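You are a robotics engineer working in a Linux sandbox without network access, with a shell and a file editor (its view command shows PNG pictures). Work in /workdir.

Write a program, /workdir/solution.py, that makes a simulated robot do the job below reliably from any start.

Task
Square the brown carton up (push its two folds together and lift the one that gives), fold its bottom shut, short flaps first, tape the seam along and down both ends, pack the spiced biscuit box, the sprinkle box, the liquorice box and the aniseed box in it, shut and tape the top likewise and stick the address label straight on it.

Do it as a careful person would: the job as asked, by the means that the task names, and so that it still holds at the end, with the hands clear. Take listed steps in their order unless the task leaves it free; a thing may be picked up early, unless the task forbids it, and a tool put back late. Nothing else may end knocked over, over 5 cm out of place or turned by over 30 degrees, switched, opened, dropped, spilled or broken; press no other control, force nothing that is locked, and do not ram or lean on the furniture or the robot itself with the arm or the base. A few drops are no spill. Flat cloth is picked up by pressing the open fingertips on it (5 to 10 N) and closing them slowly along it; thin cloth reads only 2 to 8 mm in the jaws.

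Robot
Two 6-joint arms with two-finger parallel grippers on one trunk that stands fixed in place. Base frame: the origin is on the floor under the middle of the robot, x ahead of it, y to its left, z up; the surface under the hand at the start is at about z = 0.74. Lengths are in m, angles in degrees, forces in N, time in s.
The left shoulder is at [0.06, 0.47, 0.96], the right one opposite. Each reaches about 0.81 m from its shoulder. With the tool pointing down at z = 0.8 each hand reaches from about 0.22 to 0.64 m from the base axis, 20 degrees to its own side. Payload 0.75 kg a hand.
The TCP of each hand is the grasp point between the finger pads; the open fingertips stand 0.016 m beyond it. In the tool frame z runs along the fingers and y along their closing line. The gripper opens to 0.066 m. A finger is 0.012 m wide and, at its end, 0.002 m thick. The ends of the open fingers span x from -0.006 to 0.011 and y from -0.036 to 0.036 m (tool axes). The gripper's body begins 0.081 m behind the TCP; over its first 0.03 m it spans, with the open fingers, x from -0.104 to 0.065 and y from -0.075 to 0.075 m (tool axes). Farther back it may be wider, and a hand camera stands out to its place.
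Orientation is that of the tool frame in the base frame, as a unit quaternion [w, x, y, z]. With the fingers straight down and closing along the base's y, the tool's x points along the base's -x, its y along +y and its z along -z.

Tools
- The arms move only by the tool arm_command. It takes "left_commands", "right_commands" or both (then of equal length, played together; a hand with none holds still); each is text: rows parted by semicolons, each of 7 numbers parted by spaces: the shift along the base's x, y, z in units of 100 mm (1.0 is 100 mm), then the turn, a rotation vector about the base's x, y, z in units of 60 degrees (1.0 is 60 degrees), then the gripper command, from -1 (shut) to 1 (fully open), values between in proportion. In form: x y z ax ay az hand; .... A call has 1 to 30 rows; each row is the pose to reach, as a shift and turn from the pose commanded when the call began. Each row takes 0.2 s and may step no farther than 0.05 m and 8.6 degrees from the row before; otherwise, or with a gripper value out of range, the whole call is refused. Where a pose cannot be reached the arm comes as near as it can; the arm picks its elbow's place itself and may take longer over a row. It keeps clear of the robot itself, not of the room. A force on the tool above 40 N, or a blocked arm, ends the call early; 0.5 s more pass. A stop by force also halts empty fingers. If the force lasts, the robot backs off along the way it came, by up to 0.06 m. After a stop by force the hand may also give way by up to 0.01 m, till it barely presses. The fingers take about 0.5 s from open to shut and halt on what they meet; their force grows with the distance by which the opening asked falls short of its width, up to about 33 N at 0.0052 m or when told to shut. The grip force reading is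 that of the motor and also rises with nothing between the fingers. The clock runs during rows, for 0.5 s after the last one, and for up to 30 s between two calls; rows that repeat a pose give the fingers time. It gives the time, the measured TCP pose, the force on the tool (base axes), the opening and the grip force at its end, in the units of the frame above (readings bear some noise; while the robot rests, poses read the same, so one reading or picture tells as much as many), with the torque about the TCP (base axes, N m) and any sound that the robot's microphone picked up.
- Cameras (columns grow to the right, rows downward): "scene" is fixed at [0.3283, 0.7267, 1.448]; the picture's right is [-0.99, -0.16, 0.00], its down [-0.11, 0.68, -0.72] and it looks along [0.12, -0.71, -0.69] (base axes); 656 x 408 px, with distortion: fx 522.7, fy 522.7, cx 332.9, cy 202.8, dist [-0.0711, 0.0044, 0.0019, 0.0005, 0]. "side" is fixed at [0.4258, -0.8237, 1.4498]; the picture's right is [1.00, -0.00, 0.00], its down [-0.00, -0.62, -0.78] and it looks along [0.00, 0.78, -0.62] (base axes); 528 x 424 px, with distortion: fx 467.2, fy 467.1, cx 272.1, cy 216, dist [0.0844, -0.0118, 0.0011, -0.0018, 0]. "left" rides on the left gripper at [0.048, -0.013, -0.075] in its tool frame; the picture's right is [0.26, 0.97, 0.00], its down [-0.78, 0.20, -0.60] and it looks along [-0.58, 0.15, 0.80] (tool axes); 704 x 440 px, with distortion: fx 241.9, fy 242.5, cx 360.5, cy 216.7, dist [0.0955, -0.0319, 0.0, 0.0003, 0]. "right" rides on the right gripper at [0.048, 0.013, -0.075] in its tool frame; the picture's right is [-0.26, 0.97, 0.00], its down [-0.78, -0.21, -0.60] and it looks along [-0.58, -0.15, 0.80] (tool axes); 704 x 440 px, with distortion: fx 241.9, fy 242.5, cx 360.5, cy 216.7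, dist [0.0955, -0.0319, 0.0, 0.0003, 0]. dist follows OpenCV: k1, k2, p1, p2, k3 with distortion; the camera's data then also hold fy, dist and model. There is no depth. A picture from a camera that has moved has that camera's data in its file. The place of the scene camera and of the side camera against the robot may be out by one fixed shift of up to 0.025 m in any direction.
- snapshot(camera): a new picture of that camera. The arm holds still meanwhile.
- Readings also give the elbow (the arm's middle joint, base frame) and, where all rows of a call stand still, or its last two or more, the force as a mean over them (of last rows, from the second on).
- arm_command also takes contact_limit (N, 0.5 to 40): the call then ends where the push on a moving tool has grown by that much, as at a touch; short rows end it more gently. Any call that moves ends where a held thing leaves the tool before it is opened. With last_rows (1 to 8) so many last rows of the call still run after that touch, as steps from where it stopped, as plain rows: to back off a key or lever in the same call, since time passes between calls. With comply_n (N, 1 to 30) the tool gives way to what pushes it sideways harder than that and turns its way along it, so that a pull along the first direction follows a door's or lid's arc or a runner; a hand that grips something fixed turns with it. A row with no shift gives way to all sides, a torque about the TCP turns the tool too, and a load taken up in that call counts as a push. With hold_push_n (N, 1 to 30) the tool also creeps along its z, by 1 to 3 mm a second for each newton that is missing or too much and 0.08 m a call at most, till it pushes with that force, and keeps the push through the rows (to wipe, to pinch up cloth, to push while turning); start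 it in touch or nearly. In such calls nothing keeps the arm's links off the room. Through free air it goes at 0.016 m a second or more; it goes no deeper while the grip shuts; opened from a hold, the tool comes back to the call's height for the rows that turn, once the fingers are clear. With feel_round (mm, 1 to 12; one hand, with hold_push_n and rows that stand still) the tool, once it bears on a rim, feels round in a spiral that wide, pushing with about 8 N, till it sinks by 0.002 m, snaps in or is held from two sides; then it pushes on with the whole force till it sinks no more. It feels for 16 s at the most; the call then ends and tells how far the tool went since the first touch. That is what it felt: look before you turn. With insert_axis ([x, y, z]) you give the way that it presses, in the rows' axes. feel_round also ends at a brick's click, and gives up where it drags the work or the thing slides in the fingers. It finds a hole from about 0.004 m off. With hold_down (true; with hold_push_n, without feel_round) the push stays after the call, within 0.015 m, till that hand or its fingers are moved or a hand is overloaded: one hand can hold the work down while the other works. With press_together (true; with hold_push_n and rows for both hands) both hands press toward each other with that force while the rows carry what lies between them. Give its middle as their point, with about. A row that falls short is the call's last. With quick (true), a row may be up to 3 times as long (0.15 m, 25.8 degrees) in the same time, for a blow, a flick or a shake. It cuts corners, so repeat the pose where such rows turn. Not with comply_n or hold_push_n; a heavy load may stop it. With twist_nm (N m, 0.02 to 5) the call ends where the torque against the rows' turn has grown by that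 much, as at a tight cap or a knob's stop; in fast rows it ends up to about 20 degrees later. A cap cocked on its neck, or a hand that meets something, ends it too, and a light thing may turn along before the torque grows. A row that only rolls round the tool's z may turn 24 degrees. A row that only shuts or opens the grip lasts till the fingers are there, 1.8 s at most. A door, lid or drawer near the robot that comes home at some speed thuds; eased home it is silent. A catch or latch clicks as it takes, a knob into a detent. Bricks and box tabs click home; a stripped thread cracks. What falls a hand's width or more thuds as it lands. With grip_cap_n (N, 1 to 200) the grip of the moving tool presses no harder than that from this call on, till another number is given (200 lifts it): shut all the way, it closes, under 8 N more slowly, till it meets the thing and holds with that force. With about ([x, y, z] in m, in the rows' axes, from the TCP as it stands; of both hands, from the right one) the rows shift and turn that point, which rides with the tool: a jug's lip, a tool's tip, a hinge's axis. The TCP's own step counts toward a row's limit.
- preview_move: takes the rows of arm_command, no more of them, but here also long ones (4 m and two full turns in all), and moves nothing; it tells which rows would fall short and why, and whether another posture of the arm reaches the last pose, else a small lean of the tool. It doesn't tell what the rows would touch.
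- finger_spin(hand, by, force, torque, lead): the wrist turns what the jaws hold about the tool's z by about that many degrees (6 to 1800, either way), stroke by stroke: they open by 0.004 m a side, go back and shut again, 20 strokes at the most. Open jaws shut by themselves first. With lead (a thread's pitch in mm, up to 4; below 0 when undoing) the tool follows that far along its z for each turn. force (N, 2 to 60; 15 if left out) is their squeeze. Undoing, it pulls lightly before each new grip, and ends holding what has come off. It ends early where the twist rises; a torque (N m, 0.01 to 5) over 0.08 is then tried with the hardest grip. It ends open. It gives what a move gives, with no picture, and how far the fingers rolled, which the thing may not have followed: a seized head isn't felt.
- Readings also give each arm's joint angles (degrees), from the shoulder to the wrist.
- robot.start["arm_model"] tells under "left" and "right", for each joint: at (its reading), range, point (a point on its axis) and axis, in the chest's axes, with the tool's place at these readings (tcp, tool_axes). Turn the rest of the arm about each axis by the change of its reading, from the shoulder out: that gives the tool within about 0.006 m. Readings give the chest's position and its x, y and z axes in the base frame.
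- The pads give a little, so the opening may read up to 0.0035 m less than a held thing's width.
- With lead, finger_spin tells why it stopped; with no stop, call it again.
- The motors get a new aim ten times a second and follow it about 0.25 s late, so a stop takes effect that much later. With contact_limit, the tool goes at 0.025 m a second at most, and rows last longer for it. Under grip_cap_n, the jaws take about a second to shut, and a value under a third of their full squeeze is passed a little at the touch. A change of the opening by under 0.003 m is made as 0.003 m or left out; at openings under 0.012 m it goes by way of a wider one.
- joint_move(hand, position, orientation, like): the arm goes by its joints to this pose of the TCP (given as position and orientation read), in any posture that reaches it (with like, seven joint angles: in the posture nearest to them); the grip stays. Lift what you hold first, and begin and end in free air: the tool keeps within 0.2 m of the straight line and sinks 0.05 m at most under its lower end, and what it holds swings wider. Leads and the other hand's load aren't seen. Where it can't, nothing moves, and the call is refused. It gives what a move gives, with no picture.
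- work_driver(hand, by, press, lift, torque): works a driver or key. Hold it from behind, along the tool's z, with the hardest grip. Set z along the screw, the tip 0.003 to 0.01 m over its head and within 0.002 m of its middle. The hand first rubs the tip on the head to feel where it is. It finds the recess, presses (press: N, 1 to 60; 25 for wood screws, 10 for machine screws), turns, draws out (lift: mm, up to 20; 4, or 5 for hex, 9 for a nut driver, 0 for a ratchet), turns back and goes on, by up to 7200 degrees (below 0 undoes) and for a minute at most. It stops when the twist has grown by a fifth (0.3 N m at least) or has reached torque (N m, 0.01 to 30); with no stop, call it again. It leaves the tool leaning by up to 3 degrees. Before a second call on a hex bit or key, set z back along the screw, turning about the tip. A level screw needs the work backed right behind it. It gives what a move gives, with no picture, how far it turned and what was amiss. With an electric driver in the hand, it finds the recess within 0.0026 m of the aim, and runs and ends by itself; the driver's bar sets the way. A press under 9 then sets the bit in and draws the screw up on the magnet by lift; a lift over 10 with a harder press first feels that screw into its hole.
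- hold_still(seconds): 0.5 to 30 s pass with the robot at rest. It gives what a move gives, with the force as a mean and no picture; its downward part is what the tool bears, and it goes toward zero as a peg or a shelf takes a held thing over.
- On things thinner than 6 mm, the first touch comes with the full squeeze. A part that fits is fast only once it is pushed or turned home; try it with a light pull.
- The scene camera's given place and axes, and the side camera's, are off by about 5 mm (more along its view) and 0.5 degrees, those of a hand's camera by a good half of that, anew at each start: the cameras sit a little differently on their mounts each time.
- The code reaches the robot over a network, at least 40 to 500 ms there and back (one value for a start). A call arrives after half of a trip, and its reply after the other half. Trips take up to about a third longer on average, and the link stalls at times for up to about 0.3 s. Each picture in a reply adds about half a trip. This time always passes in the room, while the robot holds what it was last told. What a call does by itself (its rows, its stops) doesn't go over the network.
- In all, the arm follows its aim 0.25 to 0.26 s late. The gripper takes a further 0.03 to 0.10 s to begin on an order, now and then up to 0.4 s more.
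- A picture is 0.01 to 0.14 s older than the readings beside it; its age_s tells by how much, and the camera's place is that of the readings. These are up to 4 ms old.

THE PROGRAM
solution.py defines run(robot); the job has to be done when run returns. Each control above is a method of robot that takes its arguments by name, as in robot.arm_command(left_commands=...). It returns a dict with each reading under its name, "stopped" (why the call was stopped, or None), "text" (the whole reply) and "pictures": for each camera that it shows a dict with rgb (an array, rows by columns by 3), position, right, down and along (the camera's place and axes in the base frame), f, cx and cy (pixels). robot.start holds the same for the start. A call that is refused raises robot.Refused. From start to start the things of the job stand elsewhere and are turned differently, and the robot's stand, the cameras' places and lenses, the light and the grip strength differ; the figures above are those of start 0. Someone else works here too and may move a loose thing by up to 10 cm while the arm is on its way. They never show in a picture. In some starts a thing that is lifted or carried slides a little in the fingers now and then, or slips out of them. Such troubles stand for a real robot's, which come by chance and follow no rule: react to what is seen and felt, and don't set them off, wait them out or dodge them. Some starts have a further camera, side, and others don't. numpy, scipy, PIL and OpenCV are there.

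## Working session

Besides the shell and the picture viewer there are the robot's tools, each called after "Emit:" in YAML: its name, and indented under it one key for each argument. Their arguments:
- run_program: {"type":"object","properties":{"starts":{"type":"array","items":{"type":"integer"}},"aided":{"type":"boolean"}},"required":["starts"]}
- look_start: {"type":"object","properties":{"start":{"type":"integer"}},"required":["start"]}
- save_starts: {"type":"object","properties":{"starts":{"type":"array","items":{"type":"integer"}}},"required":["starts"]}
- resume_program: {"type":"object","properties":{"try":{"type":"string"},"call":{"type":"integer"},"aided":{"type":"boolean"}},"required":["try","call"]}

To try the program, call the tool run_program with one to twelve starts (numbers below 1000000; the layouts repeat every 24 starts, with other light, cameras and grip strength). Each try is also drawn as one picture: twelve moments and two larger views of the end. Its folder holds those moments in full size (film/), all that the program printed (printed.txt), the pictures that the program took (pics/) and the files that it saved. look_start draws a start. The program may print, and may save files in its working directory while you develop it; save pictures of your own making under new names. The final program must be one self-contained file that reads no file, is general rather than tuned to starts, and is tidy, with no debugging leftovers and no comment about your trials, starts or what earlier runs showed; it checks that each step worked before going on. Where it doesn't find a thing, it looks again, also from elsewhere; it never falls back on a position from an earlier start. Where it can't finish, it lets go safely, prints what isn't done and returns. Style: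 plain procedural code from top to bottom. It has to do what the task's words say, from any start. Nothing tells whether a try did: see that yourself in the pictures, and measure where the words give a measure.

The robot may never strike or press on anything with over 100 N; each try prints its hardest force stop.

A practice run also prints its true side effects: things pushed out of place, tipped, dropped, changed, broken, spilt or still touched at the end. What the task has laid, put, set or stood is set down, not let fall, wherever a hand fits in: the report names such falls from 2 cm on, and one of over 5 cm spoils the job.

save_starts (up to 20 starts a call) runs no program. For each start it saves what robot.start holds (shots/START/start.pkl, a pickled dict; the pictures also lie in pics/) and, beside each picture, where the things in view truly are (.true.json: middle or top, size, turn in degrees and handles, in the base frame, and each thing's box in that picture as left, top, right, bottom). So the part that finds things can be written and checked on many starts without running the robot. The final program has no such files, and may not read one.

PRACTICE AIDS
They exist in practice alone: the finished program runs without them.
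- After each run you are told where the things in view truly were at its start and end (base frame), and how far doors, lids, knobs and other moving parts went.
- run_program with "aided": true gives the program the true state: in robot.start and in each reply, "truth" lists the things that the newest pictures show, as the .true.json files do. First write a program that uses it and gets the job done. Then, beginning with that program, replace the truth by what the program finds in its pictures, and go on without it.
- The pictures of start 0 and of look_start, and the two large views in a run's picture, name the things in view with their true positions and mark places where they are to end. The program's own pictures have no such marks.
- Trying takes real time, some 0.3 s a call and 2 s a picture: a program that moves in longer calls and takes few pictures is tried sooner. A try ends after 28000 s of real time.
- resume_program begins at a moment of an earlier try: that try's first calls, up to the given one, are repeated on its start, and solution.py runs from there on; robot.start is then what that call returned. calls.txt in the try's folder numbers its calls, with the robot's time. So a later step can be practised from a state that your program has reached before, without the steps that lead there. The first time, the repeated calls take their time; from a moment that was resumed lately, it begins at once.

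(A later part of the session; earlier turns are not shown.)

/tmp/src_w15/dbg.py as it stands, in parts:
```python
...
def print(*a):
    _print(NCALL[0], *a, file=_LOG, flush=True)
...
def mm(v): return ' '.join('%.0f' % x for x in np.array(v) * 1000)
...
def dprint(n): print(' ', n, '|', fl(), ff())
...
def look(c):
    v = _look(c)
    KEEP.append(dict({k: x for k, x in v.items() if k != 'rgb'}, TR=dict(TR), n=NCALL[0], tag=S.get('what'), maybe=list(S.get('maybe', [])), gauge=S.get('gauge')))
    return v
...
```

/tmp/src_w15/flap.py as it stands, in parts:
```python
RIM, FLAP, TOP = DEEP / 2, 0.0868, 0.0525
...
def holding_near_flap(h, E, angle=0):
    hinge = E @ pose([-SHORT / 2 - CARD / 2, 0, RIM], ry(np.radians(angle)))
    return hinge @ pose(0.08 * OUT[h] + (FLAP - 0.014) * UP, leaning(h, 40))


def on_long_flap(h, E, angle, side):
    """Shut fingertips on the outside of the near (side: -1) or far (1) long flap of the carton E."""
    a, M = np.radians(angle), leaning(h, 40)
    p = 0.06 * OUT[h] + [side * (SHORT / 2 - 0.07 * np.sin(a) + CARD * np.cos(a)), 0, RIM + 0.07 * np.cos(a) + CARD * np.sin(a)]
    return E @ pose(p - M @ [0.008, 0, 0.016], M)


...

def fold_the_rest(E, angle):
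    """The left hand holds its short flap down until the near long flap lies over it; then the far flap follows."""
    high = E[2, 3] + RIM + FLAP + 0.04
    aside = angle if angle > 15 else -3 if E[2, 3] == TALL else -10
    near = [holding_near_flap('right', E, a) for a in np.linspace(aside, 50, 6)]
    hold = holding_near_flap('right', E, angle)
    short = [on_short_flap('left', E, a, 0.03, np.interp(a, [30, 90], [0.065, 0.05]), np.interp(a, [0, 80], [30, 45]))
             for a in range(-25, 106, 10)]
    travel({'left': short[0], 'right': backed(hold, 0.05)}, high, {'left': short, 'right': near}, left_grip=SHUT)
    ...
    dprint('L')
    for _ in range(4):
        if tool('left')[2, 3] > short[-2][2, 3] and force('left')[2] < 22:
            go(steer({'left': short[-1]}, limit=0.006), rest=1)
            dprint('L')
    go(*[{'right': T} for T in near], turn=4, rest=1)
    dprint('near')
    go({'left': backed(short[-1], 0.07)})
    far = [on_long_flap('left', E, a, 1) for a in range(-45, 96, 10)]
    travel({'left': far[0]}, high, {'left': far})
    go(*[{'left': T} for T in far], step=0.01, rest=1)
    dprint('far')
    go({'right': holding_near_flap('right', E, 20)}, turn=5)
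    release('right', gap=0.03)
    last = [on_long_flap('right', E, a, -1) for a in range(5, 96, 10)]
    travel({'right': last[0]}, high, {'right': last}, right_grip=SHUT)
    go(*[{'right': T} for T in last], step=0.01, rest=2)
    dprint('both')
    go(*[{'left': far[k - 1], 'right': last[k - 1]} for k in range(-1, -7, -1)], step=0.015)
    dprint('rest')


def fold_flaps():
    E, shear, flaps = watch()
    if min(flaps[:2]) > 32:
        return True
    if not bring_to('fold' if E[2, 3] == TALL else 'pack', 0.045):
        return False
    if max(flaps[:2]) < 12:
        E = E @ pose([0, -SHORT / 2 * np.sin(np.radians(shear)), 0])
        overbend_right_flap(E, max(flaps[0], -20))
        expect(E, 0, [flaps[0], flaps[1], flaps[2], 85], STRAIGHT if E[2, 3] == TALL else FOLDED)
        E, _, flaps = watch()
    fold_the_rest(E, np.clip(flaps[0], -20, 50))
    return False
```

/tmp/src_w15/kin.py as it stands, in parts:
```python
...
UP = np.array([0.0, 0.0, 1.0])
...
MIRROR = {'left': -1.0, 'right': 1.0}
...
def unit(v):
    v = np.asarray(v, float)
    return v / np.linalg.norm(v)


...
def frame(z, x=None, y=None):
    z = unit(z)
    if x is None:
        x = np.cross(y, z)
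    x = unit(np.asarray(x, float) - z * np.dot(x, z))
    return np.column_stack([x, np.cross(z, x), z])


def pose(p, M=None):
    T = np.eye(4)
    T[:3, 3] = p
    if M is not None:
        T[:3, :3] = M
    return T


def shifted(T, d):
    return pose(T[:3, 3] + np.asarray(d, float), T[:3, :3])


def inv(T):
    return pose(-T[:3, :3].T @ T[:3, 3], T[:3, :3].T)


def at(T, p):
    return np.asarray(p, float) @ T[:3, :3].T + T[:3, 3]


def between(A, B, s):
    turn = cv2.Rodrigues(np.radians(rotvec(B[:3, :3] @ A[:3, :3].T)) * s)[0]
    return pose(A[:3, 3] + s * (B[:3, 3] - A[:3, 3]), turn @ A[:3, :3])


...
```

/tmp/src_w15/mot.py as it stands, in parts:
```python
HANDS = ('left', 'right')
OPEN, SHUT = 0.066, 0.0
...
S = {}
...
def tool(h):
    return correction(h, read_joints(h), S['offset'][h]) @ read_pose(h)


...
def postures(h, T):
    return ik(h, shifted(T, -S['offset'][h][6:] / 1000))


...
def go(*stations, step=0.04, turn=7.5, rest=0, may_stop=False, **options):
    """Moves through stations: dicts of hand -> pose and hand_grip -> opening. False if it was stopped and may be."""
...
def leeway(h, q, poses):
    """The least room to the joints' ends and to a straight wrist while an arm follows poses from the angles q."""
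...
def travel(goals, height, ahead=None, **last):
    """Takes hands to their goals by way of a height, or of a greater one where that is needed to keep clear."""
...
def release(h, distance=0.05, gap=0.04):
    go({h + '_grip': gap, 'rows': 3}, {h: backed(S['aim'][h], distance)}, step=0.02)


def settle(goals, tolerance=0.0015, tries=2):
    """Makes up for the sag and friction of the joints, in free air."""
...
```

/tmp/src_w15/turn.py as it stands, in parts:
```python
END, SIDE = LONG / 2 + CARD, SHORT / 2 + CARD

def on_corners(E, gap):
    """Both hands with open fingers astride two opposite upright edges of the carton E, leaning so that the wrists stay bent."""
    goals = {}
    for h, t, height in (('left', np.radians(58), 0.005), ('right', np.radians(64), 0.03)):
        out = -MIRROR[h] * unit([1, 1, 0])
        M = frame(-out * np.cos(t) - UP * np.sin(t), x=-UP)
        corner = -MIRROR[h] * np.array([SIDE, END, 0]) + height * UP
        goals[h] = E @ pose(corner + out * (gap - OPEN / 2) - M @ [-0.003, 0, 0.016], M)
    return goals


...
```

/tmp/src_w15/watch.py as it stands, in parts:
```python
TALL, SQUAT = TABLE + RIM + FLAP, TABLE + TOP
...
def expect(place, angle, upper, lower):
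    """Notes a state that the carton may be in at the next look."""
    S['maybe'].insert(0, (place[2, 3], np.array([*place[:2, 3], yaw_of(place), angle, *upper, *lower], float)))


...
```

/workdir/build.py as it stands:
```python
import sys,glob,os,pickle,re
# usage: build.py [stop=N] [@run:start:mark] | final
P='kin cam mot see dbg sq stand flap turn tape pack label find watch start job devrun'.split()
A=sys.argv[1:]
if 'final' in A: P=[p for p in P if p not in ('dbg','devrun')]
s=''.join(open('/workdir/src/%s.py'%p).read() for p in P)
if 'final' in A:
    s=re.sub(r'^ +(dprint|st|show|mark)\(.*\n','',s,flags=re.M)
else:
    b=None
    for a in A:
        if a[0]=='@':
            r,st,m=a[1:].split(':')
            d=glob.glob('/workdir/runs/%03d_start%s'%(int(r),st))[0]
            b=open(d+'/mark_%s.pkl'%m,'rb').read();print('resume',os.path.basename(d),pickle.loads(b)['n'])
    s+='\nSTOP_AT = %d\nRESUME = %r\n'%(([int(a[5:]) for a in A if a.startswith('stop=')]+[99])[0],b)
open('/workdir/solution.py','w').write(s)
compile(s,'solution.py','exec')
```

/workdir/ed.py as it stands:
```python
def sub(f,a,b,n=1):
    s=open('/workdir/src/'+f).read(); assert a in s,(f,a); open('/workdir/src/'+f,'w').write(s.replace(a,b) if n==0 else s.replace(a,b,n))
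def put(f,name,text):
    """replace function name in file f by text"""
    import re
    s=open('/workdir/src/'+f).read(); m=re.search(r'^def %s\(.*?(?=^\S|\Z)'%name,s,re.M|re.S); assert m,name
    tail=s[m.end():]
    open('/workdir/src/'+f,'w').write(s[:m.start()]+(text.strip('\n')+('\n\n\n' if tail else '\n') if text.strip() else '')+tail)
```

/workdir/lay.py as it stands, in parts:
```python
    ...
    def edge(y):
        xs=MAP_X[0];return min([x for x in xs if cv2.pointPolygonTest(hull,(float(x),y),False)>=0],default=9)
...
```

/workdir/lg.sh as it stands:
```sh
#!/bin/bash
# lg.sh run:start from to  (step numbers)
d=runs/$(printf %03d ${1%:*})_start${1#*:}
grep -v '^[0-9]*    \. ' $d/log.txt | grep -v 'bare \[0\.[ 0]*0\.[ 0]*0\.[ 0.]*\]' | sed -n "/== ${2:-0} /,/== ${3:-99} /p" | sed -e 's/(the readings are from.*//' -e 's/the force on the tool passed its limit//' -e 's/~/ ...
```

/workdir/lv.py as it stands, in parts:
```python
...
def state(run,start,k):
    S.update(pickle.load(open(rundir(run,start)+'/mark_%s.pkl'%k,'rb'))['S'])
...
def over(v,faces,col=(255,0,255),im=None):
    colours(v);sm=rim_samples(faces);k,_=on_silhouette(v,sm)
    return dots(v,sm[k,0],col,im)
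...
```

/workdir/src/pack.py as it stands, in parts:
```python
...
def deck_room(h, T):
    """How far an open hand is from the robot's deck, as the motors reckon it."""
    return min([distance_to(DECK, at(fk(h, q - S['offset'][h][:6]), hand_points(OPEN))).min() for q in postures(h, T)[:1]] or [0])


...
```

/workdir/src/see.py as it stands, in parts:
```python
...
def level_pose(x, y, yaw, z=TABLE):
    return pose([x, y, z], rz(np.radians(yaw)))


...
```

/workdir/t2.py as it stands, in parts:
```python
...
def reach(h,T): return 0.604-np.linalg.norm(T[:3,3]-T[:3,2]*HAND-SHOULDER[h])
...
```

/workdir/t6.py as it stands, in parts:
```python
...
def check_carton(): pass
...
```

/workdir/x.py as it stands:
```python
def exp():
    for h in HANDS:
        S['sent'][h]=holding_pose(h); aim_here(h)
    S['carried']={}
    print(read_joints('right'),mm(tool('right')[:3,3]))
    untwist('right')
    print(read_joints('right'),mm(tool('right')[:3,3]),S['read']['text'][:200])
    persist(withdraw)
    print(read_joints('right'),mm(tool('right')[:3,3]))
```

```bash
cd /workdir && cat xb.py src/dbg.py src/devrun.py sh.py; cat src/e4.py
```

```text
# experiment build: python3 xb.py file.py [@run:start:mark] ; file.py defines run(robot) or exp()
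import sys,subprocess
subprocess.run(['python3','build.py']+sys.argv[2:])
s=open('solution.py').read()+'\n'+open(sys.argv[1]).read()+'''
def run(robot):
    begin(robot)
    for t in robot.start.get('truth', []) or []: TR[t['name']] = dict(t, t=0)
    if RESUME is not None:
        old = pickle.loads(RESUME)
        S.update(old['S']); NCALL[0] = old['n']
        for k, v in old['TR'].items(): TR.setdefault(k, v)
    try: exp()
    except Exception: print(traceback.format_exc()); _print('crash')
    keep()
'''
open('solution.py','w').write(s);compile(s,'s','exec')


# ---- development only ----
import pickle, os, sys, traceback, time as _time
np.set_printoptions(precision=3, suppress=True, linewidth=200)
TR = {}
NCALL = [0]
_LOG = open('log.txt', 'w')
_print = print
def print(*a):
    _print(NCALL[0], *a, file=_LOG, flush=True)
_call = call
def call(name, **args):
    r = _call(name, **args)
    NCALL[0] += 1
    if r.get('heard') and any(k not in ('rip', 'snap') for k in str(r['heard']).replace(',', ' ').split()): print('  heard', r['heard'])
    if name in ('arm_command', 'joint_move'):
        if r['stopped']: print('  STOP', r['stopped'][:110])
        for l in r['text'].split('\n'):
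            if not any(l.startswith(k) for k in ('stop', 'heard', 'time', 'left_', 'right_', 'chest', 'left joints', 'right joints')): print('  TEXT', l[:200], *[(read_joints(h).round(), S['q'][h].round()) for h in HANDS if h in l])
    for t in r.get('truth', []) or []:
        o = TR.get(t['name'])
        if o and 'centre' in t and ('box' in t['name'] or t['name'] in ('brown carton', 'blue tape gun', 'label feeder')):
            d = np.linalg.norm(np.subtract(o['centre'], t['centre']))
            if d > 0.008 and t['name'].split()[-2] not in S.get('what', '') and not ('tape' in t['name'] and 'tape' in S.get('what', '')) and (t['name'] != 'brown carton' or 'room' in S.get('what', '') or 'find' in S.get('what', '')):
                print('  MOVED since', o['t'], t['name'][:14], o['centre'], t['centre'], o['yaw'], t['yaw'])
        TR[t['name']] = dict(t, t=NCALL[0])
    return r
def mark(name):
    pickle.dump({'S': {k: v for k, v in S.items() if k not in ('robot', 'read', 'views', 'watched', 'carried')}, 'n': NCALL[0], 'TR': TR}, open('mark_%s.pkl' % name, 'wb'))
def ang(n):
    t = TR.get('brown carton ' + n)
    return '?' if t is None else '%.0f' % t['now'] + ('' if t['t'] == NCALL[0] else '~')
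def mm(v): return ' '.join('%.0f' % x for x in np.array(v) * 1000)
def fl():
    if 'brown carton' not in TR: return ''
    c = TR['brown carton']
    return 'C[%s] y%.0f t%.0f w%s ' % (mm(c['centre']), c['yaw'], c['tilt'], ang('left wall')) + ' '.join(k + ang(s + ' ' + S.get('end', 'bottom') + ' flap') for k, s in zip('LRFB', ('left', 'right', 'front', 'back')))
def ff(): return 'F%s%s' % (force('left').round().astype(int), force('right').round().astype(int))
def dprint(n): print(' ', n, '|', fl(), ff())
def show(n, quiet=0): print('   .', n, 'w', ang('left wall'), ff())
def gauged(p): return at(S.get('gauge', np.eye(4)), p)
def st(aim):
    s = ''
    g = TR.get('blue tape gun')
    if g and g['t'] == NCALL[0]:
        c = gauged(g['centre']); T = tool('right') @ inv(ON_HANDLE)
        d = unit(c - gauged(g['handles'][0])); Z = unit(T[:3, 2] - d * (d @ T[:3, 2]))
        G = pose(c, frame(Z, x=rot(Z, -np.degrees(np.arctan2(0.0175, 0.0935))) @ d))
        s = mm(at(inv(S['E']), at(G, ROLLER)) - [0, 0, TOP])
    print('   .', mm(aim), '|', mm(roller(S['E'], tool('right'))), '|', s, '|', mm(TR['brown carton']['centre'][:2]) if TR else '', 'F%.0f' % force('right')[2], 'M%.2f' % (np.array(S['read']['right_ft_torque']) @ S['E'][:3, 0]), S['read'].get('heard') or '')
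KEEP = []
_look = look
def look(c):
    v = _look(c)
    KEEP.append(dict({k: x for k, x in v.items() if k != 'rgb'}, TR=dict(TR), n=NCALL[0], tag=S.get('what'), maybe=list(S.get('maybe', [])), gauge=S.get('gauge')))
    return v
def keep(): pickle.dump(KEEP, open('views.pkl', 'wb'))


_carton_state = carton_state
def carton_state(views):
    q, state = _carton_state(views)
    s = ''
    if state:
        level, p = state
        s = '%s [%s] y%.0f a%.0f %s' % ({TABLE: 'lying', TALL: 'tall', SQUAT: 'squat'}[level], mm(p[:2]), p[2], p[3], p[4:8].round().astype(int))
        if 'brown carton' in TR:
            c = TR['brown carton']; walls = carton_shape(level)(p)[[0, 3]].mean(1)
            e = min((w - gauged(c['centre']) for w in walls), key=np.linalg.norm)
            s += ' ERR %s y%.1f' % (mm(e[:2]), (p[2] - c['yaw'] - yaw_of(S.get('gauge', np.eye(4)))) % 180 - 90)
        S['E'] = level_pose(*p[:3], level)
    dprint('watch q%.2f %s' % (q, s))
    return q, state
_calibrate = calibrate
def calibrate(views, place, *a):
    r = _calibrate(views, place, *a)
    if 'brown carton' in TR:
        c = TR['brown carton']; T = level_pose(*c['centre'][:2], c['yaw'] + 90)
        S['gauge'] = r[0] @ inv(T); print('  gauge', mm((r[0] - T)[:2, 3]), '%.1f' % yaw_of(S['gauge']))
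    return r
def run(robot):
    begin(robot)
    for t in robot.start.get('truth', []) or []: TR[t['name']] = dict(t, t=0)
    if RESUME is not None:
        old = pickle.loads(RESUME)
        S.update(old['S']); NCALL[0] = old['n']
        for k, v in old['TR'].items(): TR.setdefault(k, v)
        S.setdefault('gun home', S['tape gun'])
    try:
        for k, (what, *step) in enumerate(JOB):
            if k < S.get('step', 0): continue
            S.update(step=k, what=what, end='top' if k > 9 else 'bottom'); mark(str(k))
            if k >= STOP_AT: break
            print('== %d %s t=%.0f' % (k, what, S['read']['time']))
            if not persist(*step):
                print('NOT DONE', what); _print('NOT DONE', what)
                break
        else:
            _print('all done'); print('ALL DONE')
        persist(withdraw)
    except Exception:
        print(traceback.format_exc()); _print('crash')
    keep()
# usage: sh.py run cols scale [index list or camera filter]
from dev import *
d=sorted(glob.glob('runs/%03d_*'%int(sys.argv[1].split(':')[0])))
if ':' in sys.argv[1]: d=[x for x in d if x.endswith('start'+sys.argv[1].split(':')[1])]
d=d[0]
fs=[f for f in sorted(glob.glob(d+'/pics/*.png')) if '/000_' not in f]
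sel=sys.argv[4:]
if sel and sel[0]=='film': fs=sorted(glob.glob(d+'/film/*.png'));sel=sel[1:]
if sel and sel[0]=='own': fs=sorted(glob.glob(d+'/*.png')+glob.glob(d+'/*.jpg'));fs=[f for f in fs if 'film' not in f];sel=sel[1:]
if sel and not sel[0].lstrip('-').replace(':','').replace('-','').isdigit(): fs=[f for f in fs if sel[0] in os.path.basename(f)];sel=sel[1:]
if sel:
    o=[]
    for s in sel:
        if ':' in s: o+=fs[slice(*[int(x) if x else None for x in s.split(':')])]
        else: o.append(fs[int(s)])
    fs=o
print(len(fs))
mont([gam(cv2.imread(f),0.75) for f in fs],'v/a.png',int(sys.argv[2]),float(sys.argv[3]),[os.path.basename(f) for f in fs])
_c2=call
def call(name,**a):
    r=_c2(name,**a)
    if NCALL[0] in (55,56,57): print(NCALL[0],r['text'][:330],[k for k in r if not k.startswith(('left','right'))])
    return r
def run(robot):
    dbegin(robot)
    push_folds(S['C'])
```

```bash
cd /workdir && cat > x1.py <<'E'
def exp():
    S.update(end='bottom', what='fold')
    E = S['E']
    # state after the grasp and near flap (resume at call 175)
    high = E[2, 3] + RIM + FLAP + 0.04
E
python3 - <<'E'
import re
s=open('/workdir/src/flap.py').read()
a=s.index('def fold_the_rest');b=s.index('def fold_flaps')
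f=s[a:b].replace("""    go(*[{'left': T} for T in far], step=0.01, rest=1)
    dprint('far')
""","""    for k, T in enumerate(far):
        go({'left': T}, step=0.01)
        dprint('far %d tip %s' % (-45 + 10 * k, mm(at(inv(E) @ tool('left'), [0, 0, 0.016]) - RIM * UP)))
        if k in (0, 4, 7, 10, 14):
            look('side'); look('scene')
    raise ValueError
""")
open('/workdir/x1.py','w').write(f+"""
def exp():
    S.update(end='bottom', what='fold')
    fold_flaps()
""")
E
python3 xb.py x1.py @125:45:7
```

```text
resume 125_start45 144
```

Emit:
resume_program:
  try: "125_start45"
  call: 144
  aided: true

```text
start 45: the program ran to its end; ended at 305 s after 61 calls; force stops 0; side effects: parcel back bottom is still touched; parcel front bottom is still touched; picture: runs/126_start45/film.png
truly, at the start (base frame, m): brown carton middle [0.315, 0.009, 0.742], turned -99.0 degrees; spiced biscuit box middle [0.248, 0.309, 0.76], turned 88.0 degrees; brown carton inside top [0.271, 0.016, 0.828], turned -99.0 degrees; sprinkle box middle [0.342, 0.218, 0.76], turned 107.0 degrees; liquorice box middle [0.471, 0.274, 0.755], turned 111.0 degrees; aniseed box middle [0.523, 0.135, 0.756], turned 73.0 degrees; address label middle [0.673, -0.387, 0.815], turned -75.0 degrees; brown carton back wall middle [0.29, -0.159, 0.752], turned to 178.0 degrees (shut 90.0, open 0.0); brown carton back top flap middle [0.382, -0.173, 0.752], turned to 0.0 degrees (shut 90.0, open 0.0); brown carton front top flap middle [0.408, -0.005, 0.742], turned to 0.0 degrees (shut 90.0, open 0.0); brown carton left wall middle [0.32, 0.044, 0.749], turned to 2.0 degrees (shut 90.0, open 0.0); brown carton left top flap middle [0.409, 0.03, 0.749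], turned to 0.0 degrees (shut 90.0, open 0.0); brown carton back bottom flap middle [0.197, -0.145, 0.752], turned to 0.0 degrees (shut 90.0, open 0.0); brown carton front bottom flap middle [0.222, 0.023, 0.742], turned to 0.0 degrees (shut 90.0, open 0.0); brown carton left bottom flap middle [0.232, 0.057, 0.749], turned to 0.0 degrees (shut 90.0, open 0.0); blue tape gun middle [0.415, -0.436, 0.769], turned -12.0 degrees
truly, at the end (base frame, m): brown carton middle [0.241, -0.119, 0.876], turned -67.0 degrees; spiced biscuit box middle [0.248, 0.309, 0.76], turned 88.0 degrees; brown carton inside top [0.321, -0.085, 0.921], turned -67.0 degrees; sprinkle box middle [0.381, 0.364, 0.76], turned -139.0 degrees; liquorice box middle [0.471, 0.274, 0.755], turned 111.0 degrees; aniseed box middle [0.497, 0.42, 0.756], turned 144.0 degrees; address label middle [0.673, -0.387, 0.815], turned -75.0 degrees; brown carton back bottom flap middle [0.377, -0.065, 0.96], turned to 39.4 degrees (shut 90.0, open 0.0); brown carton right bottom flap middle [0.353, -0.159, 0.925], turned to 87.8 degrees (shut 90.0, open 0.0); brown carton left bottom flap middle [0.29, -0.014, 0.924], turned to 88.3 degrees (shut 90.0, open 0.0); brown carton front bottom flap middle [0.271, -0.106, 0.955], turned to 49.8 degrees (shut 90.0, open 0.0); brown carton right wall middle [0.369, -0.199, 0.876], turned to 88.7 degrees (shut 90.0, open 0.0); brown carton back wall middle [0.402, -0.054, 0.876], turned to 91.3 degrees (shut 90.0, open 0.0); brown carton left wall middle [0.274, 0.026, 0.876], turned to 88.7 degrees (shut 90.0, open 0.0); brown carton right top flap middle [0.369, -0.199, 0.786], turned to 0.0 degrees (shut 90.0, open 0.0); brown carton back top flap middle [0.405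, -0.053, 0.783], turned to -4.1 degrees (shut 90.0, open 0.0)
truly, parts that move: brown carton back wall turns from 90 (shut) to 0 (open) degrees: 178 at the start, 45 to 178 on the way, 91.3 at the end; brown carton back top flap turns from 90 (shut) to 0 (open) degrees: 0 at the start, -4.1 to 2.8 on the way, -4.1 at the end; brown carton front top flap turns from 90 (shut) to 0 (open) degrees: 0 at the start, 0 to 3.9 on the way, 1.2 at the end; brown carton left wall turns from 90 (shut) to 0 (open) degrees: 2 at the start, 2 to 135 on the way, 88.7 at the end; brown carton left top flap turns from 90 (shut) to 0 (open) degrees: 0 at the start, 0 to 0 on the way, 0 at the end; brown carton back bottom flap turns from 90 (shut) to 0 (open) degrees: 0 at the start, -15.6 to 39.4 on the way, 39.4 at the end; brown carton front bottom flap turns from 90 (shut) to 0 (open) degrees: 0 at the start, -2.4 to 49.8 on the way, 49.8 at the end; brown carton left bottom flap turns from 90 (shut) to 0 (open) degrees: 0 at the start, 0 to 97 on the way, 88.3 at the end
crash
```

```bash
cd /workdir && grep -E "far|near" runs/126_start45/log.txt | cut -c1-150; python3 sh.py 126:45 4 0.75 -10:
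```

```text
178   near | C[247 -108 876] y-71 t90 w88 L97 R85 F47 B-8 F[1 1 7][-4 -2  2]
181   far -45 tip 138 54 59 | C[247 -109 876] y-71 t90 w88 L89 R85 F48 B-8 F[ 0 -1  2][-4  0  2]
184   far -35 tip 127 53 58 | C[247 -109 876] y-71 t90 w88 L89 R85 F48 B-8 F[ 6 -5  0][-4 -2  2]
185   far -25 tip 118 53 64 | C[247 -109 876] y-71 t90 w88 L89 R85 F48 B-8 F[ 6 -5  0][-5 -2  1]
186   far -15 tip 108 53 71 | C[247 -109 876] y-71 t90 w88 L89 R85 F48 B-6 F[ 6 -5  1][-4 -1  1]
187   far -5 tip 101 55 73 | C[246 -109 876] y-71 t90 w88 L89 R85 F48 B-3 F[ 7 -5  2][-4 -2  1]
190   far 5 tip 94 56 74 | C[245 -111 876] y-70 t90 w88 L89 R85 F48 B1 F[ 8 -4  0][-4 -3  3]
191   far 15 tip 86 57 74 | C[244 -112 876] y-69 t90 w88 L89 R85 F49 B4 F[ 7 -3  2][-4 -3  2]
192   far 25 tip 76 57 74 | C[244 -113 876] y-69 t90 w88 L89 R86 F49 B10 F[ 8 -3  2][-3 -3  1]
195   far 35 tip 69 57 72 | C[244 -113 876] y-69 t90 w88 L88 R86 F49 B15 F[7 0 4][-4 -5  0]
196   far 45 tip 58 56 68 | C[244 -114 876] y-69 t90 w89 L88 R86 F49 B24 F[7 0 5][-4 -5  0]
197   far 55 tip 46 55 62 | C[245 -114 876] y-69 t90 w89 L88 R87 F49 B33 F[6 0 5][-4 -5  1]
200   far 65 tip 44 53 57 | C[245 -115 876] y-69 t90 w89 L88 R87 F49 B37 F[5 2 8][-3 -4  2]
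201   far 75 tip 47 52 53 | C[245 -115 876] y-69 t90 w89 L88 R87 F49 B37 F[ 6  2 12][-5 -4  3]
202   far 85 tip 47 50 51 | C[244 -115 876] y-69 t90 w89 L88 R87 F49 B38 F[ 7  4 20][-4 -6  1]
203   far 95 tip 49 49 38 | C[241 -119 876] y-67 t90 w89 L88 R88 F50 B39 F[ 7  3 17][-4 -5  1]
10
```

View /workdir/v/a.png

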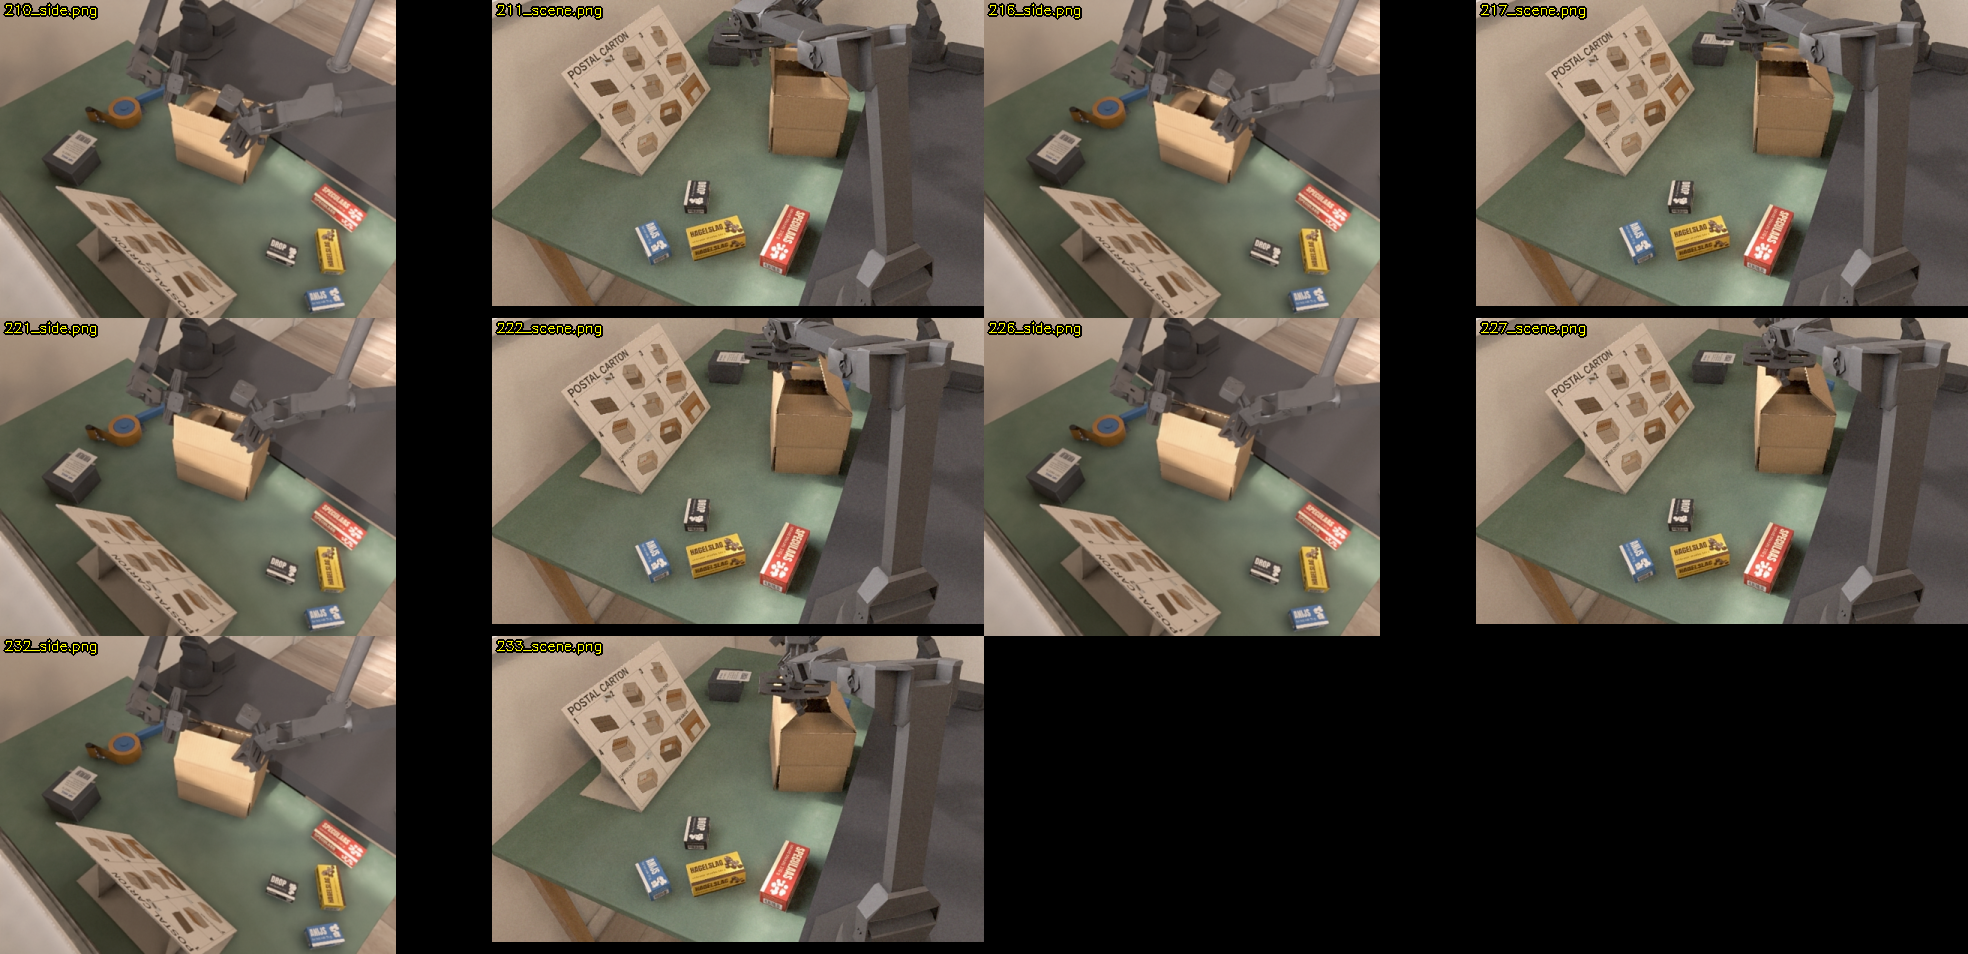

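```bash
cd /workdir && python3 - <<'E'
from ed import *
s=open('src/flap.py').read()
a=s.index("    far = [on_long_flap('left', E, a, 1) for a in range(-45, 96, 10)]");b=s.index("    dprint('rest')")
s=s[:a]+"""    over = [on_long_flap('left', E, a, -1) for a in range(25, 96, 10)]
    travel({'left': over[0]}, high, {'left': over})
    go(*[{'left': T} for T in over[:4]], step=0.01, rest=1)
    dprint('over')
    release('right', gap=0.03)
    dprint('released')
    go(*[{'left': T} for T in over[4:]], step=0.01, rest=1)
    dprint('down')
    far = [on_long_flap('right', E, a, 1) for a in range(-45, 96, 10)]
    travel({'right': far[0]}, high, {'right': far}, right_grip=SHUT)
    go(*[{'right': T} for T in far], step=0.01, rest=2)
    dprint('both')
    go(*[{'left': over[k - 1], 'right': far[k - 1]} for k in range(-1, -7, -1)], step=0.015)
"""+s[b:]
s=s.replace("min(flaps[:2]) > 32","min(flaps[:2]) > 37")
open('src/flap.py','w').write(s)
E
python3 build.py stop=8 @125:45:7
```

```text
resume 125_start45 144
```

Emit:
resume_program:
  try: "125_start45"
  call: 144
  aided: true

```text
start 45: the program ran to its end; ended at 578 s after 226 calls; force stops 0; side effects: none; picture: runs/127_start45/film.png
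truly, at the start (base frame, m): brown carton middle [0.315, 0.009, 0.742], turned -99.0 degrees; spiced biscuit box middle [0.248, 0.309, 0.76], turned 88.0 degrees; brown carton inside top [0.271, 0.016, 0.828], turned -99.0 degrees; sprinkle box middle [0.342, 0.218, 0.76], turned 107.0 degrees; liquorice box middle [0.471, 0.274, 0.755], turned 111.0 degrees; aniseed box middle [0.523, 0.135, 0.756], turned 73.0 degrees; address label middle [0.673, -0.387, 0.815], turned -75.0 degrees; brown carton back wall middle [0.29, -0.159, 0.752], turned to 178.0 degrees (shut 90.0, open 0.0); brown carton back top flap middle [0.382, -0.173, 0.752], turned to 0.0 degrees (shut 90.0, open 0.0); brown carton front top flap middle [0.408, -0.005, 0.742], turned to 0.0 degrees (shut 90.0, open 0.0); brown carton left wall middle [0.32, 0.044, 0.749], turned to 2.0 degrees (shut 90.0, open 0.0); brown carton left top flap middle [0.409, 0.03, 0.749], turned to 0.0 degrees (shut 90.0, open 0.0); brown carton back bottom flap middle [0.197, -0.145, 0.752], turned to 0.0 degrees (shut 90.0, open 0.0); brown carton front bottom flap middle [0.222, 0.023, 0.742], turned to 0.0 degrees (shut 90.0, open 0.0); brown carton left bottom flap middle [0.232, 0.057, 0.749], turned to 0.0 degrees (shut 90.0, open 0.0); blue tape gun middle [0.415, -0.436, 0.769], turned -12.0 degrees
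truly, at the end (base frame, m): brown carton middle [0.325, -0.107, 0.876], turned -87.0 degrees; spiced biscuit box middle [0.248, 0.309, 0.76], turned 88.0 degrees; brown carton inside top [0.412, -0.103, 0.921], turned -87.0 degrees; sprinkle box middle [0.381, 0.364, 0.76], turned -139.0 degrees; liquorice box middle [0.471, 0.274, 0.755], turned 111.0 degrees; aniseed box middle [0.497, 0.42, 0.756], turned 144.0 degrees; address label middle [0.673, -0.387, 0.815], turned -75.0 degrees; brown carton right bottom flap middle [0.416, -0.181, 0.927], turned to 84.6 degrees (shut 90.0, open 0.0); brown carton right wall middle [0.418, -0.224, 0.876], turned to 90.5 degrees (shut 90.0, open 0.0); brown carton front bottom flap middle [0.341, -0.107, 0.967], turned to 21.5 degrees (shut 90.0, open 0.0); brown carton right top flap middle [0.418, -0.224, 0.787], turned to 0.0 degrees (shut 90.0, open 0.0); brown carton back bottom flap middle [0.504, -0.096, 0.97], turned to -7.8 degrees (shut 90.0, open 0.0); brown carton left bottom flap middle [0.408, -0.023, 0.929], turned to 81.9 degrees (shut 90.0, open 0.0); brown carton back wall middle [0.498, -0.096, 0.876], turned to 89.5 degrees (shut 90.0, open 0.0); blue tape gun middle [0.415, -0.436, 0.769], turned -12.0 degrees; brown carton front top flap middle [0.325, -0.107, 0.783], turned to -0.0 degrees (shut 90.0, open 0.0)
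truly, parts that move: brown carton back wall turns from 90 (shut) to 0 (open) degrees: 178 at the start, 89.5 to 178 on the way, 89.5 at the end; brown carton back top flap turns from 90 (shut) to 0 (open) degrees: 0 at the start, -2.4 to 0.9 on the way, 0.3 at the end; brown carton front top flap turns from 90 (shut) to 0 (open) degrees: 0 at the start, -1.1 to 1.5 on the way, -0 at the end; brown carton left wall turns from 90 (shut) to 0 (open) degrees: 2 at the start, 2 to 90.5 on the way, 90.5 at the end; brown carton left top flap turns from 90 (shut) to 0 (open) degrees: 0 at the start, 0 to 0 on the way, 0 at the end; brown carton back bottom flap turns from 90 (shut) to 0 (open) degrees: 0 at the start, -15.5 to 0 on the way, -7.8 at the end; brown carton front bottom flap turns from 90 (shut) to 0 (open) degrees: 0 at the start, -2.8 to 48.9 on the way, 21.5 at the end; brown carton left bottom flap turns from 90 (shut) to 0 (open) degrees: 0 at the start, 0 to 98.2 on the way, 81.9 at the end
NOT DONE fold the bottom shut
```

```bash
cd /workdir && ./lg.sh 127:45 7 8 | cut -c1-150 | tail -n +7
```

```text
162 Rrest | C[249 -110 876] y-73 t90 w88 L0 R87 F-1 B-8 F[0 -6 1][4 4 0]
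167 watch q0.90 tall [334 -88] y17 a-3 [-1 -8 -1 85] ERR -4 1 y-0.1 | C[249 -110 876] y-73 t90 w88 L0 R87 F-1 B-8 F[-4 1 -2][3 0 -1]
176 grasp 2.5 | C[246 -111 876] y-73 t90 w88 L0 R86 F-1 B-8 F[0 0 1][4 4 1]
177 L | C[252 -110 876] y-75 t90 w89 L91 R79 F-3 B-8 F[0 0 6][4 0 3]
178 L | C[252 -110 876] y-75 t90 w89 L97 R79 F-3 B-8 F[0 0 5][4 2 2]
179 near | C[249 -110 876] y-72 t90 w88 L98 R85 F46 B-8 F[1 0 5][-4 -1 2]
182 over | C[248 -110 876] y-72 t90 w88 L89 R85 F48 B-8 F[-1 -1 5][-2 -1 0]
183 released | C[277 -96 876] y-76 t90 w88 L88 R81 F28 B-8 F[-1 -1 3][-7 -3 0]
184 down | C[301 -81 876] y-82 t90 w88 L88 R80 F26 B-8 F[-2 2 12][-6 -3 0]
187 both | C[299 -82 876] y-82 t90 w88 L88 R84 F27 B-8 F[-2 1 13][6 2 6]
188 rest | C[298 -81 876] y-83 t90 w88 L88 R80 F25 B-8 F[0 0 -2][-5 -3 -2]
193 watch q0.88 tall [386 -74] y6 a-3 [24 -7 2 61] ERR -3 1 y-0.9 | C[298 -81 876] y-83 t90 w88 L88 R80 F25 B-8 F[1 -1 -2][3 1 0]
200 caged | C[299 -82 876] y-83 t90 w88 L88 R80 F24 B-5 F[12 -6 -1][-4 -5 -1]
201 shoved | C[267 -124 878] y-74 t90 w88 L88 R80 F24 B-5 F[8 -3 -2][3 2 -1]
207 watch q0.86 tall [351 -104] y16 a-3 [24 -6 87 63] ERR -4 -0 y0.1 | C[266 -124 876] y-74 t90 w88 L88 R80 F24 B-5 F[6 -3 3][-6 1 -3]
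215 grasp 2.5 | C[265 -124 877] y-74 t90 w88 L88 R80 F23 B-5 F[0 0 1][-2 -4 1]
216 L | C[265 -124 876] y-74 t90 w88 L90 R80 F23 B-5 F[0 0 6][4 1 4]
217 L | C[265 -124 876] y-74 t90 w88 L98 R80 F23 B-5 F[0 -2 5][3 1 3]
218 near | C[262 -124 876] y-73 t90 w88 L98 R85 F48 B-5 F[1 -1 6][-7 -2 1]
221 over | C[263 -124 876] y-73 t90 w88 L89 R85 F49 B-5 F[-2 0 6][-4 -1 1]
222 released | C[265 -124 876] y-73 t90 w88 L89 R85 F49 B-5 F[-3 1 5][-7 -2 0]
223 down | C[320 -100 876] y-84 t90 w88 L88 R81 F27 B-5 F[-2 1 9][-6 -2 -1]
226 both | C[325 -106 876] y-86 t90 w89 L86 R87 F22 B-8 F[0 0 2][2 -1 6]
227 rest | C[325 -107 876] y-87 t90 w90 L82 R85 F22 B-8 F[2 -2 -3][-6 -2 -2]
232 watch q0.85 tall [413 -102] y3 a-0 [20 -8 56 64] ERR -3 1 y-0.8 | C[325 -107 876] y-87 t90 w90 L82 R85 F22 B-8 F[0 -1 -2][1 0 -2]
232 Trouble: a place is out of reach
243 watch q0.89 tall [414 -102] y3 a0 [20 -7 63 67] ERR -2 -1 y-0.1 | C[325 -107 876] y-87 t90 w90 L82 R85 F22 B-8 F[-6 2 -4][-8 1 -5]
243 Trouble: a place is out of reach
254 watch q0.89 tall [414 -102] y3 a0 [20 -8 64 68] ERR -2 -1 y0.1 | C[325 -107 876] y-87 t90 w90 L82 R85 F22 B-8 F[-6 2 -4][-7 1 -4]
254 Trouble: a place is out of reach
265 watch q0.89 tall [414 -102] y3 a0 [20 -8 65 69] ERR -2 -1 y0.0 | C[325 -107 876] y-87 t90 w90 L82 R85 F22 B-8 F[-8 3 -3][-7 0 -4]
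265 Trouble: a place is out of reach
276 watch q0.89 tall [414 -102] y3 a0 [20 -8 64 69] ERR -2 -1 y0.0 | C[325 -107 876] y-87 t90 w90 L82 R85 F22 B-8 F[-6 3 -4][-7 0 -5]
276 Trouble: a place is out of reach
287 watch q0.88 tall [414 -102] y3 a0 [20 -8 65 68] ERR -2 -1 y-0.1 | C[325 -107 876] y-87 t90 w90 L82 R85 F22 B-8 F[-6 2 -3][-9 0 -3]
287 Trouble: a place is out of reach
298 watch q0.89 tall [414 -102] y3 a0 [20 -7 65 69] ERR -2 -1 y-0.1 | C[325 -107 876] y-87 t90 w90 L82 R85 F22 B-8 F[-8 2 -4][-7 0 -3]
298 Trouble: a place is out of reach
309 watch q0.89 tall [414 -102] y3 a0 [20 -7 65 70] ERR -2 -1 y-0.1 | C[325 -107 876] y-87 t90 w90 L82 R85 F22 B-8 F[-6 2 -3][-8 1 -4]
309 Trouble: a place is out of reach
320 watch q0.88 tall [414 -102] y3 a0 [20 -8 64 70] ERR -2 -1 y0.0 | C[325 -107 876] y-87 t90 w90 L82 R85 F22 B-8 F[-6 2 -3][-7 2 -3]
320 Trouble: a place is out of reach
331 watch q0.89 tall [415 -102] y3 a0 [20 -7 64 70] ERR -1 -1 y0.1 | C[325 -107 876] y-87 t90 w90 L82 R85 F22 B-8 F[-7 3 -3][-7 0 -4]
331 Trouble: a place is out of reach
342 watch q0.89 tall [415 -102] y3 a0 [20 -8 65 70] ERR -2 -1 y0.1 | C[325 -107 876] y-87 t90 w90 L82 R85 F22 B-8 F[-6 2 -3][-8 1 -4]
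342 Trouble: a place is out of reach
353 watch q0.89 tall [414 -102] y3 a0 [20 -8 65 70] ERR -2 -1 y0.0 | C[325 -107 876] y-87 t90 w90 L82 R85 F22 B-8 F[-8 2 -4][-8 0 -4]
353 Trouble: a place is out of reach
364 watch q0.89 tall [414 -102] y3 a0 [20 -8 64 70] ERR -2 -1 y-0.0 | C[325 -107 876] y-87 t90 w90 L82 R85 F22 B-8 F[-7 3 -4][-3 0 -1]
364 Trouble: a place is out of reach
364 NOT DONE fold the bottom shut
```

```bash
cd /workdir && cp /tmp/src_w15/flap.py src/flap.py && python3 - <<'E'
from ed import *
s=open('src/flap.py').read()
a=s.index("    far = [on_long_flap('left', E, a, 1) for a in range(-45, 96, 10)]");b=s.index("    go({'right': holding_near_flap('right', E, 20)}, turn=5)")
s=s[:a]+"""    # Drawing the far wall along squares the carton; else its flap wedges on the edge of a short one.
    far = [shifted(on_long_flap('left', E, a, 1), E[:3, 1] * np.interp(a, [-5, 55, 95], [-0.015, 0.015, 0.005])) for a in range(-45, 96, 10)]
    travel({'left': far[0]}, high, {'left': far})
    for deeper in (50, 56, 62):
        go({'left': far[3], 'right': holding_near_flap('right', E, deeper)}, step=0.01, turn=4)
        go(*[{'left': T} for T in far[4:9]], step=0.01)
        dprint('far35')
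        go(*[{'left': T} for T in far[9:]], step=0.01, rest=1)
        dprint('far %s' % mm([(tool('left') - far[-1])[2, 3]]))
        if tool('left')[2, 3] < far[-1][2, 3] + 0.032:
            break
        go(*[{'left': T} for T in far[:3:-1]], step=0.015)
    else:
        raise RuntimeError('the far flap is wedged')
"""+s[b:]
s=s.replace("min(flaps[:2]) > 32","min(flaps[:2]) > 37")
open('src/flap.py','w').write(s)
put('turn.py','on_corners','''
def on_corners(E, gap, far):
    """Both hands with open fingers astride two opposite upright edges of the carton E, one of them at a far edge."""
    goals = {}
    for h, m in MIRROR.items():
        t, height, x = (np.radians(58), 0.005, 1) if h == far else (np.radians(64), 0.03, -1)
        out = unit([x, -m, 0])
        M = frame(-out * np.cos(t) - UP * np.sin(t), x=-UP)
        goals[h] = E @ pose([x * SIDE, -m * END, height] + out * (gap - OPEN / 2) - M @ [-0.003, 0, 0.016], M)
    return goals
''')
put('turn.py','shove','''
def shove(E, target):
    """Slides the carton from E to a target, or as far toward it as the arms reach."""
    for share, far in [*itertools.product((1, 0.6, 0.3), HANDS), (1, 'left')]:
        goal = between(E, target, share)
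        way = [on_corners(between(E, goal, s), -0.003, far) for s in np.linspace(0, 1, 7)]
        if all(postures(h, s[h]) for h in HANDS for s in (on_corners(E, 0.05, far), *way)):
            break
    travel(on_corners(E, 0.05, far), E[2, 3] + 0.15, {h: [s[h] for s in way] for h in HANDS}, left_grip=OPEN, right_grip=OPEN)
    settle(on_corners(E, 0.05, far), 0.003)
    check_carton()
    expect(goal, 0, *S['maybe'][0][1][4:].reshape(2, 4))
    go(on_corners(E, 0.015, far), dict(way[0], step=0.007), rest=1)
    dprint('caged %s %.1f' % (far, share))
    go(*way[1:], step=0.015, turn=6, rest=2)
    dprint('shoved')
    go(dict(on_corners(goal, 0.015, far), step=0.007), on_corners(goal, 0.05, far))
''')
E
grep -n "on_corners\|shove(" src/*.py t6.py | grep -v "^src/turn.py"; sed -n 1,134p src/kin.py | grep -n "def ik" -A32
cat > wsh.py <<'E'
from lv import *
state(125,45,7)
for level in (TALL,SQUAT):
  for name,(sx,sy,syaw) in (('fold',(0.35,-0.1,16)),('tape',(0.385,-0.1,48)),('turn',(0.38,-0.02,0)),('pack',(0.37,0.03,0)),('aside',(0.355,0.08,8))):
    out=[]
    for dx,dy,dyaw in ((0,0,0),(0.06,0,0),(0.1,0,0),(0.1,0,-20),(0.07,-0.07,0),(0,-0.1,0),(0,0.1,0),(0.07,0.07,0),(-0.06,0,0),(0.06,0,-15)):
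        E,target=level_pose(sx+dx,sy+dy,syaw+dyaw,level),level_pose(sx,sy,syaw,level);r='--'
        for share, far in itertools.product((1, 0.6, 0.3), HANDS):
            goal = between(E, target, share)
            way = [on_corners(between(E, goal, s), -0.003, far) for s in np.linspace(0, 1, 7)]
            if all(postures(h, s[h]) for h in HANDS for s in (on_corners(E, 0.05, far), *way)):
                r='%s%.1f'%(far[0],share)+'(%d,%d)'%(min(max(leeway(h,q,[s[h] for s in way]) for q in postures(h,on_corners(E, 0.05, far)[h])) for h in HANDS),1000*min(deck_room(h,s[h]) for h in HANDS for s in (on_corners(E, 0.05, far),way[-1])));break
        out.append(r)
    print(name,*out)
E
python3 wsh.py
```

```text
t6.py:40:def shove(E,g):
109:def ik(h, T):
110-    """Joint solutions (elbow up, facing forward), the usual wrist posture first."""
111-    m = MIRROR[h]
112-    w = T[:3, 3] - T[:3, 2] * HAND - SHOULDER[h]
113-    d, r, l1 = np.linalg.norm(w), np.hypot(w[0], w[1]), np.linalg.norm(UPPER_ARM)
114-    if not 0.1 < d < l1 + FOREARM - 0.002:
115-        return []
116-    yaw = np.arctan2(w[1], w[0])
117-    rise = np.arctan2(w[2], r) + np.arccos((l1 * l1 + d * d - FOREARM ** 2) / (2 * l1 * d))
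118-    q2 = np.arctan2(UPPER_ARM[2], UPPER_ARM[0]) - rise
119-    pitch = -np.arctan2(w[2] - l1 * np.sin(rise), r - l1 * np.cos(rise))
120-    W = (rz(yaw) @ ry(pitch)).T @ T[:3, :3] @ TOOL_IN_FLANGE.T
121-    out = []
122-    for s in (1, -1):
123-        q5 = s * np.arccos(np.clip(W[0, 0], -1, 1))
124-        q4 = np.arctan2(s * W[1, 0], -s * W[2, 0])
125-        q6 = np.arctan2(s * W[0, 1], s * W[0, 2])
126-        q = np.degrees([m * yaw, q2, pitch - q2 + np.pi / 2, m * q4, q5, m * q6])
127-        if np.all(q > JOINT_LO) and np.all(q < JOINT_HI):
128-            out.append(q)
129-    return out
130-
131-
132-def small_pose(x):
133-    """A pose from a shift in mm and a rotation vector in degrees."""
134-    return pose(np.asarray(x[:3]) / 1000, cv2.Rodrigues(np.radians(x[3:6]))[0])
fold l1.0(19,68) l1.0(19,85) -- r1.0(18,59) -- l1.0(6,67) l1.0(26,68) l1.0(26,85) l1.0(11,38) r1.0(23,59)
tape l1.0(30,114) l1.0(30,117) l1.0(30,117) l1.0(14,117) l1.0(25,117) l1.0(29,115) l1.0(30,113) l1.0(30,117) l1.0(30,71) l1.0(28,117)
turn l1.0(18,66) -- -- r1.0(25,88) -- r1.0(27,69) l1.0(21,66) -- l1.0(21,40) r1.0(27,88)
pack l1.0(27,59) -- -- r1.0(21,78) -- l1.0(11,58) l1.0(29,59) l1.0(15,77) l1.0(29,40) r1.0(22,78)
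aside l1.0(30,60) l1.0(30,77) l1.0(20,77) -- l1.0(21,77) l1.0(28,60) l1.0(30,60) l1.0(30,77) l1.0(30,40) --
fold l1.0(12,29) l1.0(13,51) l1.0(1,51) r1.0(13,12) -- l1.0(4,28) l1.0(14,30) l1.0(16,51) l1.0(3,0) r1.0(17,12)
tape l1.0(28,114) l1.0(29,118) l1.0(24,118) l1.0(9,118) l1.0(18,118) l1.0(22,115) l1.0(28,114) l1.0(29,118) l1.0(21,55) l1.0(21,118)
turn l1.0(12,25) -- -- r1.0(18,54) r1.0(6,54) r1.0(20,31) l1.0(15,26) -- l1.0(15,-6) r1.0(20,54)
pack l1.0(19,21) l1.0(4,40) -- r1.0(15,45) r1.0(3,45) l1.0(6,21) l1.0(22,22) l1.0(9,40) l1.0(21,-14) r1.0(16,45)
aside l1.0(20,23) l1.0(22,40) l1.0(14,40) -- l1.0(15,40) l1.0(12,23) l1.0(24,23) l1.0(24,40) l1.0(20,-9) l1.0(5,34)
```

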